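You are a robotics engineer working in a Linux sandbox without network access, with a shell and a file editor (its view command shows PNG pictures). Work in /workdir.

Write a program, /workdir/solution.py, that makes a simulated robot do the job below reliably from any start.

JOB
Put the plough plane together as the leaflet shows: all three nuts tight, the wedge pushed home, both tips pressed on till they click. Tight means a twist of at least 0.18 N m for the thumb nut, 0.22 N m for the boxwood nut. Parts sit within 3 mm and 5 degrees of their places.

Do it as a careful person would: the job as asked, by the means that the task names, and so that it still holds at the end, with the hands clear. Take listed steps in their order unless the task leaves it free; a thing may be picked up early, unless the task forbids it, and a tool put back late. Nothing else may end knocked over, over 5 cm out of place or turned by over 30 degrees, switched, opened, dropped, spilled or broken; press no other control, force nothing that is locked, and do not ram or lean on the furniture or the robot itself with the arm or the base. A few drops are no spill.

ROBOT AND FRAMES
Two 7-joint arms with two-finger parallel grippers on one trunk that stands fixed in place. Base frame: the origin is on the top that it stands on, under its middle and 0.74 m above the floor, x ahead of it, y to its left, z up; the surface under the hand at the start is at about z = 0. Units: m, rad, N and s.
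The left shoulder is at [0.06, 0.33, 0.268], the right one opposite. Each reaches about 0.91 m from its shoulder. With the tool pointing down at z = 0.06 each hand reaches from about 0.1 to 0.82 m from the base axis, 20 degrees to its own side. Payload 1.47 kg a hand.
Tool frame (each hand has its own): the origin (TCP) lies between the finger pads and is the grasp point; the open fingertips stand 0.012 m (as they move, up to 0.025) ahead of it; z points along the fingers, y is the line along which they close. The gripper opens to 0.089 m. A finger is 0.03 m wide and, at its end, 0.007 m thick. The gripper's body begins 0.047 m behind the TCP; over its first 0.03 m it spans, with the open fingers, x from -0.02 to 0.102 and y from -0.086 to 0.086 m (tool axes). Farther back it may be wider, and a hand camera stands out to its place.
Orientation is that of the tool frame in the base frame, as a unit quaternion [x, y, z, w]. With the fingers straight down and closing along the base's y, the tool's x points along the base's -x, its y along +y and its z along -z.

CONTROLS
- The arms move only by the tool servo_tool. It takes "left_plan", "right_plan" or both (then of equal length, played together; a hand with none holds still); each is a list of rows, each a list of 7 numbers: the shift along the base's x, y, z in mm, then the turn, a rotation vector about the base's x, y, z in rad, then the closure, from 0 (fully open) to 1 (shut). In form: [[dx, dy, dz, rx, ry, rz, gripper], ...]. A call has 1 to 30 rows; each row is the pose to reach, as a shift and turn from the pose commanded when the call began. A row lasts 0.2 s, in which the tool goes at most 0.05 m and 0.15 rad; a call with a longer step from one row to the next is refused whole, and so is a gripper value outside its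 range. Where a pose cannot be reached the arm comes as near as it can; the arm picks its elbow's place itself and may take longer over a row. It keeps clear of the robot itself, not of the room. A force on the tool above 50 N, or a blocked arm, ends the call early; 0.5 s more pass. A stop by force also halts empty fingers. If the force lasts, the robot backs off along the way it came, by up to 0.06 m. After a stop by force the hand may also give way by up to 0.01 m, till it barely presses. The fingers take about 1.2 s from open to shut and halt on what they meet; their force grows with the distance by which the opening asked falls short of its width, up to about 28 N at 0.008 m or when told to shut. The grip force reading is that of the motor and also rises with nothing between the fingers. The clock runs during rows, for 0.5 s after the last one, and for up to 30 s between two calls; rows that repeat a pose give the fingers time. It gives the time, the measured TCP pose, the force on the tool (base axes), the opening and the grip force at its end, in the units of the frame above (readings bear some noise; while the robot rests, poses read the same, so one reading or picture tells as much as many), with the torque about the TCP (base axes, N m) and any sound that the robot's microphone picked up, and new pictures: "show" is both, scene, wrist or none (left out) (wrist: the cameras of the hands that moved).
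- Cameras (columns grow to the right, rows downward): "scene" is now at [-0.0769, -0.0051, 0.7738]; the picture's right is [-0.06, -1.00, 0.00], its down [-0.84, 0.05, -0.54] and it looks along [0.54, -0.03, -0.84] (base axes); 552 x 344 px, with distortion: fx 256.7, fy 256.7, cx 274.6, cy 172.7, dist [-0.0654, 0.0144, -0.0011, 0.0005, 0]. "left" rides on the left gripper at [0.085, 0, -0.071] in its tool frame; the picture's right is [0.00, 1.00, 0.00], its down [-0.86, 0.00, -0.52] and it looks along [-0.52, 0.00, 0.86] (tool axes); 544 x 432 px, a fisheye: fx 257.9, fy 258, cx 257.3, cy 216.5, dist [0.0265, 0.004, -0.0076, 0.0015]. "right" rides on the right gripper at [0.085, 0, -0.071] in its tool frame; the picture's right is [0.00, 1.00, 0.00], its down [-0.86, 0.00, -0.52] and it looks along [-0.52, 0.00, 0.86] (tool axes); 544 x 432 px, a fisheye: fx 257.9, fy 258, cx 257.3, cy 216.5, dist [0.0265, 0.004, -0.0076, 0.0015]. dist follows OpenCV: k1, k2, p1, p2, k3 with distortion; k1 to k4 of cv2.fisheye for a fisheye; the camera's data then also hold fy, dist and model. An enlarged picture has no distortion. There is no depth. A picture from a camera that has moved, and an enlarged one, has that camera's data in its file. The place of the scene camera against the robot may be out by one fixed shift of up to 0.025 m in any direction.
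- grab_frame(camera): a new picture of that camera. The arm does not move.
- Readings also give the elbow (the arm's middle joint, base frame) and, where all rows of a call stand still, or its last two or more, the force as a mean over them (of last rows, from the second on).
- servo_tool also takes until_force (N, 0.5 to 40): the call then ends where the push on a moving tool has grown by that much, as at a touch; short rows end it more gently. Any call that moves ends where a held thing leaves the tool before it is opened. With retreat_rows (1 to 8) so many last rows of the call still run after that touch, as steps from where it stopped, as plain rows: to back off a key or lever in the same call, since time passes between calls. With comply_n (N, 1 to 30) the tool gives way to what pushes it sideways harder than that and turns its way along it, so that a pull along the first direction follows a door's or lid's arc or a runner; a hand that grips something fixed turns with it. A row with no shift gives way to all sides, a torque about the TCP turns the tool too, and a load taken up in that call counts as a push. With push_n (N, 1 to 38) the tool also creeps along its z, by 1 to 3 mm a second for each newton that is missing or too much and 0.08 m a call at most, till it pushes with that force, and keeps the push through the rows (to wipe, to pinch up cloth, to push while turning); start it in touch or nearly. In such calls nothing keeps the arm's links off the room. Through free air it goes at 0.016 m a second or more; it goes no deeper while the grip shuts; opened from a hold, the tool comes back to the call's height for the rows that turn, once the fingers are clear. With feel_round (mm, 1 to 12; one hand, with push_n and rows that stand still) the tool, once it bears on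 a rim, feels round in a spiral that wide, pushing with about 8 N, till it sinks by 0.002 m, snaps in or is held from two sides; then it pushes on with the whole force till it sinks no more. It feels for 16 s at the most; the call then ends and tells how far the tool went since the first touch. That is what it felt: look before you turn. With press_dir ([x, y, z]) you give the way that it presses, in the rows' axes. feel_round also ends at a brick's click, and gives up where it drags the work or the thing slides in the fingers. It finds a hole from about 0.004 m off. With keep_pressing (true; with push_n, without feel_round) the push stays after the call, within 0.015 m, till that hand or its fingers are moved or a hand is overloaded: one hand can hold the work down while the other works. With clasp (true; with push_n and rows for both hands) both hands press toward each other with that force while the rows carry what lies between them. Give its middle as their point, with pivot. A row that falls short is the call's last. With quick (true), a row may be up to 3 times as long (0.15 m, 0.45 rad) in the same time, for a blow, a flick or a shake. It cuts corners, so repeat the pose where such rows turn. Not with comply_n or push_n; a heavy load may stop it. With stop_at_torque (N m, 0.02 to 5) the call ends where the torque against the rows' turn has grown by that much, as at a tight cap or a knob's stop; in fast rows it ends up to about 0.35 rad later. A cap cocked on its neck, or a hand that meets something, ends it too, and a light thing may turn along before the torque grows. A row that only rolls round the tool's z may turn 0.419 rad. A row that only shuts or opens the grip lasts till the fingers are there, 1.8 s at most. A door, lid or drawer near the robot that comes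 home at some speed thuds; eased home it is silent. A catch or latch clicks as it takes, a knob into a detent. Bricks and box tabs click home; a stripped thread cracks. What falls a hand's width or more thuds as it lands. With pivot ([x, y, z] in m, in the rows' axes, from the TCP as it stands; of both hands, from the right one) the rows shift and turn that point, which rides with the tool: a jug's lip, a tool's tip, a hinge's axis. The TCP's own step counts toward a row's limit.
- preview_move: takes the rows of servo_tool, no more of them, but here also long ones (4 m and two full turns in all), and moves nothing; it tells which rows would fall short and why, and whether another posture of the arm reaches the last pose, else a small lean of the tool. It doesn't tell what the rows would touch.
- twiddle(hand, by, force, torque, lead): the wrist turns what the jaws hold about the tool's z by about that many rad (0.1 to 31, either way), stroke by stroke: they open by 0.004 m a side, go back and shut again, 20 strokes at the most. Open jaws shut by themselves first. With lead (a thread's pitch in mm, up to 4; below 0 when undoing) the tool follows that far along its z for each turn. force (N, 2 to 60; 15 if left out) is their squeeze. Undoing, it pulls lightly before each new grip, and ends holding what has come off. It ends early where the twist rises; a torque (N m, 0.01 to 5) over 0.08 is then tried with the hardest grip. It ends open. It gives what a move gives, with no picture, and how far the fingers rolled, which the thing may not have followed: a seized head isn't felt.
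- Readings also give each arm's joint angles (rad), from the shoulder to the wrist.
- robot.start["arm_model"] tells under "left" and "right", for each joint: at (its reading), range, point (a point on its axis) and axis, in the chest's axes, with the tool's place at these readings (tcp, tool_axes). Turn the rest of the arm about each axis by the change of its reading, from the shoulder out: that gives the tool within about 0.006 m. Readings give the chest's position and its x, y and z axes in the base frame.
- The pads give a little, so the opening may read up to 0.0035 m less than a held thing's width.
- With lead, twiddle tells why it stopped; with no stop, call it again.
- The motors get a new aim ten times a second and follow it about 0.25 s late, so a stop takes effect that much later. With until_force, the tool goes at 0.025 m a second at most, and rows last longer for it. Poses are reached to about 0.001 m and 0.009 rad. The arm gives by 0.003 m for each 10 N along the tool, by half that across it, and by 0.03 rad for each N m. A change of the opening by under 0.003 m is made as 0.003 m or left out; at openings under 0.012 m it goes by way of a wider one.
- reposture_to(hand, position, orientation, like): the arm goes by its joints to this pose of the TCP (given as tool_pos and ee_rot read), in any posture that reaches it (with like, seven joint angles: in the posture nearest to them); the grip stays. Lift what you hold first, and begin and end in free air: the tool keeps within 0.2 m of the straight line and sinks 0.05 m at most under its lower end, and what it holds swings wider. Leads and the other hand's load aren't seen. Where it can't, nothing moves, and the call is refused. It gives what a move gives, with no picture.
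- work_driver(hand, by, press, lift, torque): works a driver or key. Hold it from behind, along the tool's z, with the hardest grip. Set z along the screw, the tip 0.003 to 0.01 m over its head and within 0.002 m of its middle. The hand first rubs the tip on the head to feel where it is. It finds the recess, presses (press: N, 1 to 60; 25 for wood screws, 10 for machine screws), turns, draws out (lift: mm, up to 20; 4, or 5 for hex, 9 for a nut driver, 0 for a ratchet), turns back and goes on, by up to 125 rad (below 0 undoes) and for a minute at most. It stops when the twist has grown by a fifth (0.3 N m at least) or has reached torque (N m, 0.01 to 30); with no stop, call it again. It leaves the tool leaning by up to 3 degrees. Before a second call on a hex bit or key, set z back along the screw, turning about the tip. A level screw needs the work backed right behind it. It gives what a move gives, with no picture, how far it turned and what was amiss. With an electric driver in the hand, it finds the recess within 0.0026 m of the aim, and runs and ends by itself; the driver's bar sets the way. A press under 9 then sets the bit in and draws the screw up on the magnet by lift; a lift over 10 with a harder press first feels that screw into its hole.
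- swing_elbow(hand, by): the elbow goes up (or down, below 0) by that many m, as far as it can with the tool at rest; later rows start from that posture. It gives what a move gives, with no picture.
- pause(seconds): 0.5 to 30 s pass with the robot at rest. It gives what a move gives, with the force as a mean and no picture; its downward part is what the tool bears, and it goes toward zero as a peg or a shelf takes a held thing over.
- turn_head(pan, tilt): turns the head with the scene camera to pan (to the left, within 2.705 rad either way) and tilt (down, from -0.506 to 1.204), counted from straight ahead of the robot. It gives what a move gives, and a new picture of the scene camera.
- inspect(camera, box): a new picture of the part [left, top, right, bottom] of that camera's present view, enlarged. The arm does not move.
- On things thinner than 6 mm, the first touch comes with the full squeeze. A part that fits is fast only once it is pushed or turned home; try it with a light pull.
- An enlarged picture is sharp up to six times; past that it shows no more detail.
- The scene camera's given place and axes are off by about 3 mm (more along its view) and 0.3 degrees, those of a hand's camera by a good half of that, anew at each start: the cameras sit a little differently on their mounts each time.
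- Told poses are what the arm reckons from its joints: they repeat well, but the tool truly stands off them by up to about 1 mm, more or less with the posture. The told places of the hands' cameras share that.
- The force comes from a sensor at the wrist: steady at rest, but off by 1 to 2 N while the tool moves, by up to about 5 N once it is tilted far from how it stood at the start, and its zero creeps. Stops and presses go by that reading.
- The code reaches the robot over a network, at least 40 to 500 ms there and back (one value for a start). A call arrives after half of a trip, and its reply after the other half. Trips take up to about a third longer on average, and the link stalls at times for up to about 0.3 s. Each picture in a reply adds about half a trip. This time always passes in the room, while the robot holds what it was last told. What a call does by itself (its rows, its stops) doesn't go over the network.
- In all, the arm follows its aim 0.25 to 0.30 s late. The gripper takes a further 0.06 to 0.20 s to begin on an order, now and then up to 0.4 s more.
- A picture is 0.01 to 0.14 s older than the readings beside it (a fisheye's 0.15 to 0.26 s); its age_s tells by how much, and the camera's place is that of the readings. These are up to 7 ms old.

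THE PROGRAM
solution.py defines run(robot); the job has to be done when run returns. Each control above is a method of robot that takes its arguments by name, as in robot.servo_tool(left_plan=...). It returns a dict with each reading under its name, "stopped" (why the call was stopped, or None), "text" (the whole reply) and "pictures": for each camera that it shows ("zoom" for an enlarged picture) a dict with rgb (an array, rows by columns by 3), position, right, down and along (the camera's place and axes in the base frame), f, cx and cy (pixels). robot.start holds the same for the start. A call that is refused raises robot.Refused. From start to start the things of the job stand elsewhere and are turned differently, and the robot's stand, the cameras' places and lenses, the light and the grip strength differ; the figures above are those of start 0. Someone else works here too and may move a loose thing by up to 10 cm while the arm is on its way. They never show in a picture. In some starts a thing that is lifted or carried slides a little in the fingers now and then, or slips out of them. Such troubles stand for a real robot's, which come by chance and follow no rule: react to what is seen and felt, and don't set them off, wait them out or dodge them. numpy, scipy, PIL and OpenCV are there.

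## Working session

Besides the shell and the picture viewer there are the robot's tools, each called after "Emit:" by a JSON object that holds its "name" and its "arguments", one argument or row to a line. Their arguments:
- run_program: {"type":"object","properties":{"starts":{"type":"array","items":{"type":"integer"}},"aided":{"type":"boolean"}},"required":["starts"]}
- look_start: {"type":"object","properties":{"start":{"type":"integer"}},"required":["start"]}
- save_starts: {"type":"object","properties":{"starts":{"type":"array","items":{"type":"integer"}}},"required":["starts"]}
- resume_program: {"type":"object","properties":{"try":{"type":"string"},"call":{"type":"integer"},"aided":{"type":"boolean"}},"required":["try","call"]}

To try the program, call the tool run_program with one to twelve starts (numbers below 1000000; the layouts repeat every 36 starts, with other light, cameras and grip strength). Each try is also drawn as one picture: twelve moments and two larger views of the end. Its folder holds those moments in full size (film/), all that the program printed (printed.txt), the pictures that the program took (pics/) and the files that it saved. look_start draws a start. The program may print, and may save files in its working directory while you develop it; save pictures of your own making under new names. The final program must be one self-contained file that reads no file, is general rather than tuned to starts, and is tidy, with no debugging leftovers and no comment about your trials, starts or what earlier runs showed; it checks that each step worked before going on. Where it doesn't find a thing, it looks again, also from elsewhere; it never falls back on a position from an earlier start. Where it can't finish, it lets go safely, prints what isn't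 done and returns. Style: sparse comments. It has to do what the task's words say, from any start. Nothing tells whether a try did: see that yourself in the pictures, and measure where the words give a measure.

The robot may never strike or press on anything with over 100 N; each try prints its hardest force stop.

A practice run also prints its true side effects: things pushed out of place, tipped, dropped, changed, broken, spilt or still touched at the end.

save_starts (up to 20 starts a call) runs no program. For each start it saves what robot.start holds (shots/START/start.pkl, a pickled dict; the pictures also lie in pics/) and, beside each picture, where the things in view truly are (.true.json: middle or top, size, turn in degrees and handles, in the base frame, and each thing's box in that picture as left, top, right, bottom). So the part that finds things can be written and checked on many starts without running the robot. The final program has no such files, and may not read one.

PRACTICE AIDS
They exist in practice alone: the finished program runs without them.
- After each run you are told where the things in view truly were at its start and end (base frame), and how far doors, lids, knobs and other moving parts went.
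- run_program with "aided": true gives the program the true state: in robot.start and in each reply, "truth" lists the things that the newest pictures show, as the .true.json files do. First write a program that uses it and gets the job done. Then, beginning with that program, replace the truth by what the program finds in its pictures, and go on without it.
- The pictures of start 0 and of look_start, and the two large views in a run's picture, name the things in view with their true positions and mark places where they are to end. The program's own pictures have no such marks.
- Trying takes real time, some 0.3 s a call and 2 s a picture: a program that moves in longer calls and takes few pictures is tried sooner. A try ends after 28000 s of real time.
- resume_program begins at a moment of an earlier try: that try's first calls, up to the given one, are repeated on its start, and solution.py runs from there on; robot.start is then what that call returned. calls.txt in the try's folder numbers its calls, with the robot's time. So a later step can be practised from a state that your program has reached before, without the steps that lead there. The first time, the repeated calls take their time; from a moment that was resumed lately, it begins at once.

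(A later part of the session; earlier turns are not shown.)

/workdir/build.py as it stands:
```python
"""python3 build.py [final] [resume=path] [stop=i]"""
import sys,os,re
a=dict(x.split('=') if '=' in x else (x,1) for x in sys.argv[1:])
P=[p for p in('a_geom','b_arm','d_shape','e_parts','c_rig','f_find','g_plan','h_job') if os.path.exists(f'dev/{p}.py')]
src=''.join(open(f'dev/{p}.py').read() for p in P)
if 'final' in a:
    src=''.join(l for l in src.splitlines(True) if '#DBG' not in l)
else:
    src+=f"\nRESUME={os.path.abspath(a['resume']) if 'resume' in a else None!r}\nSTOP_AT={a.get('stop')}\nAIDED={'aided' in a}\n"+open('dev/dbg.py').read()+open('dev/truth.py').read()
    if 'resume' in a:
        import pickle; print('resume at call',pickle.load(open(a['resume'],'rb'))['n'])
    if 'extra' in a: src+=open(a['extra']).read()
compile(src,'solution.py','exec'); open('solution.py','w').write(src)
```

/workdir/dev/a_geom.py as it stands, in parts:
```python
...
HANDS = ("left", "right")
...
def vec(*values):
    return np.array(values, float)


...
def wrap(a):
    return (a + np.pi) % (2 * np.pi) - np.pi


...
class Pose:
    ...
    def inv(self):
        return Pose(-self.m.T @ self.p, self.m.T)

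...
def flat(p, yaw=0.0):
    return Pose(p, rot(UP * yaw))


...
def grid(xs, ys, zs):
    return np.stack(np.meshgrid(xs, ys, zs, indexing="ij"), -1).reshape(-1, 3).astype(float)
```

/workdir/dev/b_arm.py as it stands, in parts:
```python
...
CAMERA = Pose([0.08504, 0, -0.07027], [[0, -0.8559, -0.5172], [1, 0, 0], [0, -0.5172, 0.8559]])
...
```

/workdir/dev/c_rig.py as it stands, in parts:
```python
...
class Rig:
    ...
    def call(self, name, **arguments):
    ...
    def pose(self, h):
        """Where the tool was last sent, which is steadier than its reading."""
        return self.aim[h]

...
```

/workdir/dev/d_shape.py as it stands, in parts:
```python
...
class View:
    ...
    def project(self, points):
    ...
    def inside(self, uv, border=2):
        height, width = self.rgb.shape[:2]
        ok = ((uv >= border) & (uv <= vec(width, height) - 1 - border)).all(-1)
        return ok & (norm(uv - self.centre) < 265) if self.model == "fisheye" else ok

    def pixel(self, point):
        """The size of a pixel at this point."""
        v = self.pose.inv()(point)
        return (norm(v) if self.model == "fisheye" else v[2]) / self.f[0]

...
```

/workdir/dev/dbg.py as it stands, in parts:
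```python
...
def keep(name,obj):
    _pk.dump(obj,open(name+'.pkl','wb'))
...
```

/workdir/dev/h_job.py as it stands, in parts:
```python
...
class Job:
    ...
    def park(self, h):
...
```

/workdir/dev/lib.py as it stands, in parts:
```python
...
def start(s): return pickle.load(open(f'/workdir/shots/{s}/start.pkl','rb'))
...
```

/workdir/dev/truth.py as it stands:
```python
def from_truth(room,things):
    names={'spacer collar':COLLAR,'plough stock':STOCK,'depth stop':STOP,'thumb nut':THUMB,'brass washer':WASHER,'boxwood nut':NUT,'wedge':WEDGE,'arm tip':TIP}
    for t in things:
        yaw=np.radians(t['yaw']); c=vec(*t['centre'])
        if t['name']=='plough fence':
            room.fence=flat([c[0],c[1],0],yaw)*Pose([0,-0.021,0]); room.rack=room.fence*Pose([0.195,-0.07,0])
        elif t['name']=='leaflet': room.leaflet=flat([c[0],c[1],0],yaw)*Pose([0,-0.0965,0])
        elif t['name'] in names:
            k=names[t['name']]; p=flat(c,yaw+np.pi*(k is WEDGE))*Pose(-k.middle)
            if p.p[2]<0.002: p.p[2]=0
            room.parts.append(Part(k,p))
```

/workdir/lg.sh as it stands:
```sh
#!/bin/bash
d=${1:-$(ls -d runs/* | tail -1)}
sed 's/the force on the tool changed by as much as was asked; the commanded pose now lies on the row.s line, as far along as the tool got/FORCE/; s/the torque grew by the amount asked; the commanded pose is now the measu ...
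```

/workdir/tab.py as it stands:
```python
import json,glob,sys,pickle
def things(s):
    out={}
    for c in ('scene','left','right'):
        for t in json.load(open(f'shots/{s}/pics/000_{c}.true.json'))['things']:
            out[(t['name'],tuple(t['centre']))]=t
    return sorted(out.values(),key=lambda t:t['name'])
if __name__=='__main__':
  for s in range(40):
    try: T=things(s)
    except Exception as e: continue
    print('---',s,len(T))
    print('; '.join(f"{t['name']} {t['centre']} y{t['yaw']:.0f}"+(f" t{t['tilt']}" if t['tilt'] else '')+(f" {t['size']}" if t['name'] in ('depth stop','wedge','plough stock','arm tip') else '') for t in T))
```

```bash
cd /workdir && python3 mont.py /tmp/m.png 3 552 shots/0/pics/000_scene.png shots/1/pics/000_scene.png shots/9/pics/000_scene.png shots/13/pics/000_scene.png shots/17/pics/000_scene.png shots/24/pics/000_scene.png && cat mont.py && ./lg.sh runs/024_start19 | tail -60
```

```text
import sys
from PIL import Image
def mont(files,out,cols=3,size=None):
    ims=[Image.open(f).convert('RGB') if isinstance(f,str) else Image.fromarray(f) for f in files]
    if size: ims=[i.resize((size,int(size*i.height/i.width)),Image.LANCZOS) for i in ims]
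    w=max(i.width for i in ims);h=max(i.height for i in ims)
    rows=(len(ims)+cols-1)//cols
    M=Image.new('RGB',(w*cols,h*rows))
    for k,i in enumerate(ims): M.paste(i,((k%cols)*w,(k//cols)*h))
    M.save(out)
if __name__=='__main__':
    mont(sys.argv[4:],sys.argv[1],int(sys.argv[2]),int(sys.argv[3]) or None)
f 20 left 2.67
  #92 t171.4 r122 servo right=1 p[0.4334,0.0307,0.08] F[0.0,0.2,-0.3] T[-0.03,0.0,0.0] w0.0 g17.8
push [ 2.53 -2.09 -0.57] 0.1 0.84
  #94 t174.9 r132 servo right=12 until_force=28 p[0.4352,0.0278,0.0808] F[-1.0,0.7,-0.1] T[0.04,0.03,0.0] w0.0 g17.6 stopped in row 9 (right hand): FORCE
f 28 left 1.56
  #95 t176.0 r135 servo right=1 p[0.4333,0.0302,0.0807] F[-0.2,0.2,-0.1] T[-0.03,-0.03,0.0] w0.0 g18.1
push [ 2.09 -2.26 -0.82] 0.15 0.82
  #97 t177.9 r140 servo right=1 p[0.4264,0.0376,0.0807] F[0.4,0.0,-0.2] T[0.0,0.05,0.0] w0.0 g17.7
  #98 t179.2 r142 servo right=2 p[0.4264,0.038,0.1403] F[0.1,-0.1,-0.5] T[0.03,0.02,0.0] w0.0 g17.8
look wedge [0.41 2.50 0.00] 0.01 0.91
checkpoint 10 after call 99
== fit arm tip [ 0.46 -0.14  0.00] [((0.15), 'left', 0), ((0.16), 'left', 0)]
  #100 t182.1 r148 servo right=1 p[0.4265,0.0378,0.1655] F[0.0,0.0,-0.1] T[0.02,0.0,-0.01] w0.0 g18.1
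  #101 t185.1 r152 repos like=[0.0,-0.395,0.0,2.056,0.0,1.48,0.0] p[0.4201,-0.3302,0.3583] F[0.2,0.0,-0.3] T[0.0,0.02,0.0] w0.0 g18.1
  #102 t186.2 r153 servo right=1 p[0.4198,-0.3302,0.3571] F[0.2,0.1,-0.2] T[-0.02,0.03,0.01] w0.0 g18.1
  #103 t191.6 r161 servo left=21 p[0.4572,-0.1461,0.073] F[0.4,-0.1,-0.1] T[0.02,0.06,0.0] w0.0129 g0.0
  #104 t193.1 r163 servo left=1 p[0.4572,-0.1461,0.0732] F[0.3,0.1,-0.2] T[-0.01,0.04,0.0] w0.0228 g0.0
look arm tip [-1.07 -0.27  0.00] -0.0 0.99
  #106 t196.6 r169 servo left=6 until_force=6 p[0.4562,-0.1452,0.0273] F[0.2,-0.1,0.1] T[0.01,0.03,0.0] w0.0228 g0.0
  #107 t198.2 r173 servo left=1 p[0.4562,-0.1452,0.0274] F[0.5,-0.3,0.0] T[0.05,0.07,0.01] w0.0156 g22.2
  #108 t201.1 r179 servo left=9 p[0.5604,-0.0345,0.1643] F[-0.1,-0.1,-0.1] T[0.02,-0.03,0.0] w0.0156 g22.0
held [-0.64 -0.10  0.44] -0.13 0.9 free [ 0.01 -0.07 -0.33] [ 0.44 -1.97  0.00]
target [ 0.08 -0.99  0.00] 0.66
  #110 t203.2 r185 servo left=2 p[0.561,-0.0369,0.1452] F[0.5,0.3,0.5] T[-0.04,0.07,0.0] w0.0156 g22.8
  #111 t205.0 r190 servo left=15 until_force=4 p[0.5607,-0.037,0.1397] F[-0.7,0.4,1.3] T[0.04,0.06,0.0] w0.0156 g21.2 stopped in row 5 (left hand): FORCE
f 4 above goal [ 0.11 -0.61  6.28]
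  #112 t206.9 r196 servo left=13 until_force=10 p[0.5617,-0.0376,0.1378] F[0.3,0.0,0.0] T[0.04,0.03,0.0] w0.0156 g22.2 stopped in row 5 (left hand): FORCE
f 10 above goal [ 1.11 -1.21  4.38]
  #113 t209.5 r206 servo left=12 until_force=18 p[0.5608,-0.0366,0.1328] F[-0.2,0.4,2.1] T[0.0,0.0,0.0] w0.0156 g22.0 stopped in row 8 (left hand): FORCE
f 18 above goal [ 0.21 -0.21 -0.62]
  #114 t212.4 r219 servo left=10 until_force=28 p[0.5611,-0.0365,0.1265] F[-0.5,0.3,1.0] T[0.05,0.05,0.02] w0.0152 g21.9 heard: snap stopped in row 10 (left hand): FORCE
f 28 above goal [ 0.51 -0.11 -6.92]
  #115 t213.9 r226 servo left=3 p[0.5607,-0.0359,0.1273] F[2.4,-0.7,-3.4] T[-0.01,-0.11,-0.02] w0.0152 g21.9
  #116 t215.1 r231 servo left=1 p[0.561,-0.0362,0.1268] F[2.0,-0.4,-1.7] T[0.08,0.01,-0.01] w0.0152 g22.1
  #117 t216.4 r235 servo left=1 p[0.5596,-0.0361,0.1268] F[0.4,0.0,-0.1] T[0.0,0.05,0.01] w0.0237 g0.1
  #118 t217.8 r237 servo left=2 p[0.5603,-0.0358,0.1673] F[0.4,-0.1,-0.2] T[0.02,0.05,0.01] w0.0237 g0.1
look arm tip [-1.11  0.22 -0.00] -0.0 0.97
checkpoint 11 after call 119
== fit arm tip [ 0.27 -0.09  0.00] [((0.0), 'left', 0), ((0.0), 'left', 0)]
  #120 t222.0 r244 servo left=11 p[0.2719,-0.093,0.0723] F[0.2,-0.3,-0.9] T[0.05,0.02,0.01] w0.0237 g0.1
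look arm tip [-1.80  0.60  0.00] -0.0 0.99
  #122 t225.5 r250 servo left=6 until_force=6 p[0.2708,-0.0928,0.0282] F[0.3,-0.1,0.0] T[0.01,0.04,0.01] w0.0237 g0.0
  #123 t227.0 r253 servo left=1 p[0.2707,-0.0927,0.028] F[0.2,0.0,0.0] T[0.0,0.02,0.01] w0.0156 g22.0
  #124 t229.6 r257 servo left=8 p[0.441,-0.0351,0.1657] F[-0.1,-0.1,-0.2] T[0.01,-0.02,0.0] w0.0156 g21.6
held [-0.73 -0.04  0.62] -0.03 0.88 free [-0.19  0.04 -0.10] [-0.23 -1.74  0.00]
target [-1.29 -0.19  0.00] 0.69
  #126 t232.0 r264 servo left=3 p[0.4392,-0.0364,0.1449] F[0.1,0.0,-0.1] T[-0.01,0.0,-0.01] w0.0156 g21.9
  #127 t233.6 r268 servo left=15 until_force=4 p[0.44,-0.0363,0.1408] F[-0.2,0.6,0.3] T[0.03,0.01,0.01] w0.0156 g22.2 stopped in row 4 (left hand): FORCE
f 4 above goal [ 0.80 -0.57  7.19]
  #128 t235.4 r273 servo left=13 until_force=10 p[0.4392,-0.0372,0.1395] F[0.2,0.0,0.4] T[0.05,-0.02,0.0] w0.0156 g21.8 stopped in row 4 (left hand): FORCE
f 10 above goal [ 0.00 -1.47  5.89]
  #129 t237.8 r282 servo left=12 until_force=18 p[0.4396,-0.0366,0.1332] F[-1.4,1.2,2.5] T[0.03,0.01,0.0] w0.0156 g21.8 stopped in row 7 (left hand): FORCE
f 18 above goal [ 0.40 -0.87 -0.41]
  #130 t240.6 r293 servo left=10 until_force=28 p[0.4406,-0.0367,0.1269] F[1.0,-0.4,0.4] T[-0.02,-0.04,-0.01] w0.0152 g21.5 heard: snap stopped in row 9 (left hand): FORCE
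f 28 above goal [ 1.40 -0.97 -6.71]
  #131 t242.1 r299 servo left=3 p[0.4404,-0.0359,0.1271] F[4.8,-2.2,-5.0] T[-0.07,-0.08,-0.01] w0.0152 g22.0
  #132 t243.2 r303 servo left=1 p[0.4404,-0.0363,0.127] F[3.7,-1.7,-2.5] T[-0.03,-0.08,0.01] w0.0152 g22.3
  #133 t245.0 r308 servo left=1 p[0.4404,-0.0364,0.1269] F[0.3,-0.1,-0.2] T[0.01,0.04,0.0] w0.0237 g0.1
  #134 t246.3 r310 servo left=2 p[0.4393,-0.0363,0.167] F[0.3,-0.2,-0.3] T[0.02,0.04,0.01] w0.0237 g0.1
look arm tip [-1.43  0.56 -0.00] 0.0 0.98
```

View /tmp/m.png

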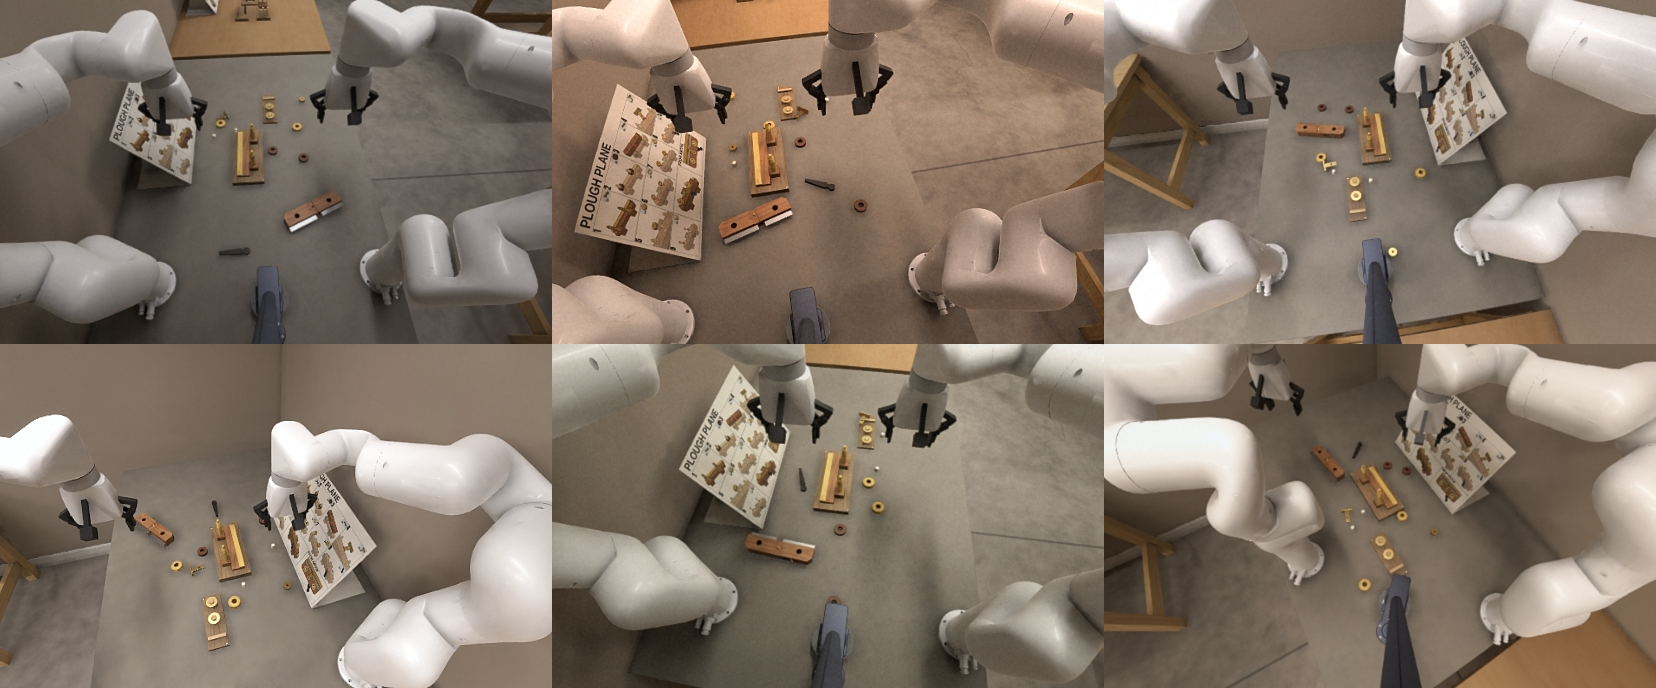

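```bash
cd /workdir && ls start0 start0/pics pics | head -40; cat shots/0/pics/000_scene.true.json | head -c 2500; ls runs/024_start19/film
```

```text
pics:

start0:
pics

start0/pics:
000_left.json
000_left.png
000_right.json
000_right.png
000_scene.json
000_scene.png
{"time_s": 0.0, "things": [{"name": "plough stock", "centre": [0.263, -0.154, 0.02], "size": [0.2, 0.068, 0.04], "yaw": 114.0, "tilt": 0, "foot_top_z": [0.0, 0.04], "box": [283, 191, 343, 232]}, {"name": "wedge", "centre": [0.143, 0.099, 0.006], "size": [0.094, 0.021, 0.011], "yaw": 92.0, "tilt": 0, "foot_top_z": [0.0, 0.011], "box": [219, 247, 250, 256]}, {"name": "depth stop", "centre": [0.709, 0.167, 0.009], "size": [0.044, 0.048, 0.018], "yaw": -152.0, "tilt": 0, "foot_top_z": [0.0, 0.018], "box": [216, 110, 230, 122]}, {"name": "spacer collar", "centre": [0.521, -0.037, 0.006], "size": [0.037, 0.037, 0.012], "yaw": -166.0, "tilt": 0, "foot_top_z": [0.0, 0.012], "box": [268, 146, 278, 155]}, {"name": "brass washer", "centre": [0.695, -0.035, 0.019], "size": [0.035, 0.035, 0.004], "yaw": 0.0, "tilt": 0, "foot_top_z": [0.017, 0.021], "box": [266, 112, 275, 119]}, {"name": "spacer collar", "centre": [0.48, -0.15, 0.006], "size": [0.037, 0.037, 0.012], "yaw": -21.0, "tilt": 0, "foot_top_z": [0.0, 0.012], "box": [298, 153, 309, 163]}, {"name": "brass washer", "centre": [0.75, -0.035, 0.019], "size": [0.035, 0.035, 0.004], "yaw": 0.0, "tilt": 0, "foot_top_z": [0.017, 0.021], "box": [265, 103, 274, 109]}, {"name": "thumb nut", "centre": [0.793, -0.181, 0.008], "size": [0.026, 0.026, 0.015], "yaw": 29.0, "tilt": 0, "foot_top_z": [0.0, 0.015], "box": [299, 97, 305, 103]}, {"name": "boxwood nut", "centre": [0.631, -0.142, 0.008], "size": [0.039, 0.039, 0.016], "yaw": 112.0, "tilt": 0, "foot_top_z": [0.0, 0.016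], "box": [292, 123, 302, 132]}, {"name": "arm tip", "centre": [0.605, 0.191, 0.009], "size": [0.015, 0.015, 0.017], "yaw": 164.0, "tilt": 0, "foot_top_z": [0.0, 0.017]}, {"name": "boxwood nut", "centre": [0.67, 0.168, 0.008], "size": [0.039, 0.039, 0.016], "yaw": 92.0, "tilt": 0, "foot_top_z": [0.0, 0.016], "box": [216, 120, 226, 129]}, {"name": "leaflet", "centre": [0.596, 0.364, 0.133], "size": [0.42, 0.193, 0.265], "yaw": 3.0, "tilt": 0, "foot_top_z": [0.0, 0.265], "box": [109, 81, 198, 190]}, {"name": "plough fence", "centre": [0.5, 0.056, 0.061], "size": [0.2, 0.074, 0.105], "yaw": 0.0, "tilt": 0, "foot_top_z": [0.008, 0.113], "box": [237, 123, 258, 178]}]}00_107s.png
01_119s.png
02_131s.png
03_140s.png
04_148s.png
05_158s.png
06_176s.png
07_186s.png
08_197s.png
09_209s.png
10_235s.png
11_247s.png
```

```bash
cd /workdir && cat > /tmp/s1.py <<'E'
exec(open('/workdir/dev/lib.py').read())
from tab import things
for s in range(37):
    T=things(s); f=[t for t in T if t['name']=='plough fence'][0]
    F=flat([*f['centre'][:2],0],np.radians(f['yaw']))*Pose([0,-0.021,0])
    l=[t for t in T if t['name']=='leaflet'][0]
    P=np.array([F.inv()(t['centre']) for t in T if t['name'] not in('leaflet','plough fence','brass washer')])
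    st=[t for t in T if t['name']=='depth stop']
    S=start(s)
    print(s,len(T),'F',F.p[:2],f['yaw'],'leaf',F.inv()(l['centre'])[:2],round(np.degrees(wrap(np.radians(l['yaw']-f['yaw'])))),'x',P[:,0].min().round(2),P[:,0].max().round(2),'y',P[:,1].min().round(2),P[:,1].max().round(2),
      [(F.inv()(t['centre'])*1000,t['tilt'],t['foot_top_z']) for t in st if t['tilt'] or t['foot_top_z'][0]>0.001], [ (t['name'],t['tilt'],t['foot_top_z']) for t in T if t['name'] not in('depth stop','brass washer','plough fence') and (t['tilt'] or t['foot_top_z'][0]>0.001)], S['head pan, tilt'] if 'head pan, tilt' in S else '')
print([k for k in S])
E
python3 /tmp/s1.py
```

```text
0 13 F [0.5  0.04] 0.0 leaf [0.1  0.33] 3 x -0.36 0.29 y -0.22 0.16 [] [] [-0.061, 1.0]
1 14 F [0.5  0.04] 0.0 leaf [-0.08  0.31] 0 x -0.21 0.32 y -0.23 0.14 [(array([ 179., -109.,   15.]), 16, [0.0, 0.03])] [] [-0.188, 0.997]
2 14 F [ 0.4  -0.04] 180.0 leaf [0.02 0.31] -4 x -0.38 0.29 y -0.24 0.16 [(array([271.,  93.,  15.]), 29, [-0.007, 0.037])] [] [-0.082, 1.047]
3 14 F [ 0.45 -0.04] 180.0 leaf [0.05 0.33] 2 x -0.35 0.32 y -0.26 0.18 [] [] [-0.126, 1.03]
4 14 F [0.5  0.04] 0.0 leaf [0.04 0.32] 1 x -0.25 0.26 y -0.28 0.15 [] [] [0.054, 0.984]
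5 14 F [ 0.5  -0.04] 180.0 leaf [0.08 0.33] 3 x -0.27 0.29 y -0.22 0.17 [] [] [-0.134, 0.974]
6 14 F [ 0.5  -0.04] -180.0 leaf [-0.05  0.32] 6 x -0.35 0.37 y -0.16 0.17 [] [] [-0.087, 1.009]
7 14 F [ 0.45 -0.04] 180.0 leaf [0.06 0.34] -2 x -0.29 0.27 y -0.13 0.2 [] [] [-0.089, 0.991]
8 14 F [0.5  0.04] 0.0 leaf [-0.09  0.33] -3 x -0.29 0.24 y -0.17 0.25 [(array([198., 247.,  14.]), 23, [-0.006, 0.033])] [] [0.258, 1.014]
9 14 F [ 0.5  -0.04] -180.0 leaf [-0.05  0.34] 1 x -0.3 0.45 y -0.19 0.17 [(array([ 107., -156.,   14.]), 23, [-0.006, 0.033])] [] [-0.129, 1.066]
10 14 F [ 0.5  -0.04] -180.0 leaf [0.05 0.32] -2 x -0.23 0.42 y -0.2 0.18 [(array([160., -76.,  17.]), 19, [0.0, 0.033])] [] [0.03, 1.045]
11 14 F [ 0.5  -0.04] -180.0 leaf [0.08 0.32] 4 x -0.38 0.36 y -0.17 0.16 [] [] [-0.176, 1.021]
12 14 F [ 0.5  -0.04] -180.0 leaf [-0.03  0.31] 1 x -0.19 0.29 y -0.22 0.16 [] [] [0.03, 0.983]
13 14 F [ 0.55 -0.04] 180.0 leaf [0.08 0.32] 1 x -0.24 0.21 y -0.25 0.18 [] [] [-0.281, 0.803]
14 14 F [ 0.45 -0.04] -180.0 leaf [0.08 0.34] 0 x -0.27 0.25 y -0.24 0.18 [] [] [0.084, 1.018]
15 14 F [ 0.55 -0.04] -180.0 leaf [-0.01  0.34] 2 x -0.29 0.37 y -0.15 0.18 [] [] [-0.248, 0.983]
16 14 F [ 0.5  -0.04] 180.0 leaf [-0.01  0.33] -3 x -0.35 0.17 y -0.23 0.18 [] [] [-0.028, 0.932]
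17 14 F [0.5  0.04] 0.0 leaf [-0.    0.31] 0 x -0.4 0.3 y -0.13 0.15 [(array([297., -48.,  26.]), 0, [0.017, 0.035])] [] [0.136, 1.042]
18 14 F [ 0.5  -0.04] -180.0 leaf [0.05 0.33] 4 x -0.34 0.22 y -0.23 0.14 [] [] [0.061, 0.934]
19 14 F [ 0.5  -0.04] 180.0 leaf [0.04 0.34] 0 x -0.22 0.35 y -0.15 0.16 [] [] [-0.037, 1.023]
20 14 F [ 0.5  -0.04] 180.0 leaf [-0.01  0.33] 0 x -0.31 0.33 y -0.16 0.2 [] [] [0.131, 1.026]
21 14 F [ 0.4  -0.04] -180.0 leaf [-0.07  0.34] 2 x -0.34 0.35 y -0.28 0.26 [] [] [0.007, 1.056]
22 14 F [ 0.5  -0.04] -180.0 leaf [-0.03  0.31] 8 x -0.33 0.42 y -0.19 0.12 [] [] [-0.11, 1.007]
23 14 F [ 0.5  -0.04] -180.0 leaf [-0.02  0.34] 3 x -0.31 0.34 y -0.2 0.17 [] [] [-0.192, 1.012]
24 14 F [0.38 0.19] -135.0 leaf [0.02 0.32] 0 x -0.23 0.3 y -0.19 0.18 [] [] [0.279, 1.101]
25 14 F [ 0.5  -0.04] -180.0 leaf [-0.04  0.34] 1 x -0.36 0.32 y -0.12 0.21 [] [] [-0.115, 0.963]
26 14 F [0.4  0.04] 0.0 leaf [-0.    0.33] 4 x -0.25 0.35 y -0.25 0.13 [] [] [-0.192, 1.044]
27 14 F [ 0.5  -0.04] 180.0 leaf [0.   0.31] 3 x -0.28 0.33 y -0.17 0.14 [] [] [-0.112, 1.025]
28 14 F [ 0.5  -0.04] -180.0 leaf [0.01 0.32] -2 x -0.31 0.35 y -0.14 0.18 [] [] [0.052, 1.023]
29 14 F [ 0.5  -0.04] 180.0 leaf [0.01 0.34] -1 x -0.25 0.31 y -0.18 0.19 [(array([ 64., -62.,  21.]), 0, [0.012, 0.03])] [] [0.021, 1.018]
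30 14 F [0.5  0.04] 0.0 leaf [-0.02  0.34] -2 x -0.37 0.1 y -0.15 0.2 [] [] [-0.07, 1.03]
31 14 F [ 0.5  -0.04] -180.0 leaf [-0.07  0.32] -5 x -0.34 0.26 y -0.22 0.19 [] [] [-0.133, 0.963]
32 14 F [ 0.5  -0.04] -180.0 leaf [-0.02  0.31] 8 x -0.3 0.27 y -0.06 0.15 [] [] [-0.129, 0.963]
33 14 F [0.5  0.04] 0.0 leaf [0.09 0.32] -1 x -0.35 0.29 y -0.15 0.16 [] [] [0.155, 1.0]
34 14 F [ 0.4  -0.04] 180.0 leaf [-0.08  0.33] -5 x -0.35 0.3 y -0.16 0.12 [] [] [-0.044, 1.052]
35 14 F [0.5  0.04] 0.0 leaf [-0.06  0.34] 2 x -0.31 0.28 y -0.18 0.26 [(array([ 54., 174.,  19.]), 28, [0.0, 0.039])] [] [-0.035, 0.998]
36 13 F [0.5  0.04] 0.0 leaf [0.1  0.33] 3 x -0.36 0.29 y -0.22 0.16 [] [] [-0.061, 1.002]
['stopped', 'text', 'time_s', 'left_tool_pos', 'left_ee_rot', 'left_force', 'left_ft_torque', 'left_grip_width', 'left_finger_force', 'left_joint angles', 'left_elbow', 'right_tool_pos', 'right_ee_rot', 'right_force', 'right_ft_torque', 'right_grip_width', 'right_finger_force', 'right_joint angles', 'right_elbow', 'chest position', 'chest axes', 'head pan, tilt', 'pictures', 'arm_model']
```

```bash
cd /workdir && cat > /tmp/photo.py <<'E'

def run(robot):
    job=Job(robot); rig=job.rig
    T=rig.state['truth']; from_truth(job.room,T)
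    out={'truth':T,'start':{k:v for k,v in robot.start.items() if k not in('truth',)},'sets':[]}
    def shoot(tag,cam,pts,size):
        pics=[]
        for p in pts:
            lens=rig.lens[cam]
            if cam in HANDS: lens.pose=rig.pose(cam)*CAMERA
            if not lens.inside(lens.project(p),0): continue
            frame = vec(*lens.rgb.shape[1::-1])
            half = np.minimum(size / 2 / lens.pixel(p), frame / 2)
            middle = np.clip(lens.project(p), half, frame - half)
            r=rig.call("inspect", camera=cam, box=[int(x) for x in (*(middle - half), *(middle + half))])
            d=dict(r['pictures']['zoom']); d['rgb']=cv2.imencode('.png',d['rgb'])[1]; pics.append(d); out['truth']=out['truth']+r.get('truth',[])
        out['sets'].append((tag,cam,{k:v for k,v in rig.state.items() if k!='pictures'},pics))
    F=job.room.fence
    tiles=F(grid([-.32,.02,.36],[-.19,.14],[0]))
    for h in HANDS: shoot('fence',h,[F([0.1,0,0])],0.45)
    shoot('start','scene',tiles,0.48)
    try:
        for h in sorted(HANDS,key=lambda h:F.inv()(rig.arms[h].shoulder)[1]):
            arm=rig.arms[h]
            bearings = arm.side * vec(0.6, 0.3, 0, 0.9, -0.25, 1.3, 1.7)
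            job.park(h)
    except Failed as e: print('park',e)
    r=rig.call('grab_frame',camera='scene'); out['parked']=r['pictures']['scene']; out['truth']=out['truth']+r.get('truth',[])
    shoot('parked','scene',tiles,0.48)
    keep('survey',out); print('real',_tm.time()-_T0, 'at',_T0%10000)
E
python3 build.py extra=/tmp/photo.py
```

```text
(no output)
```

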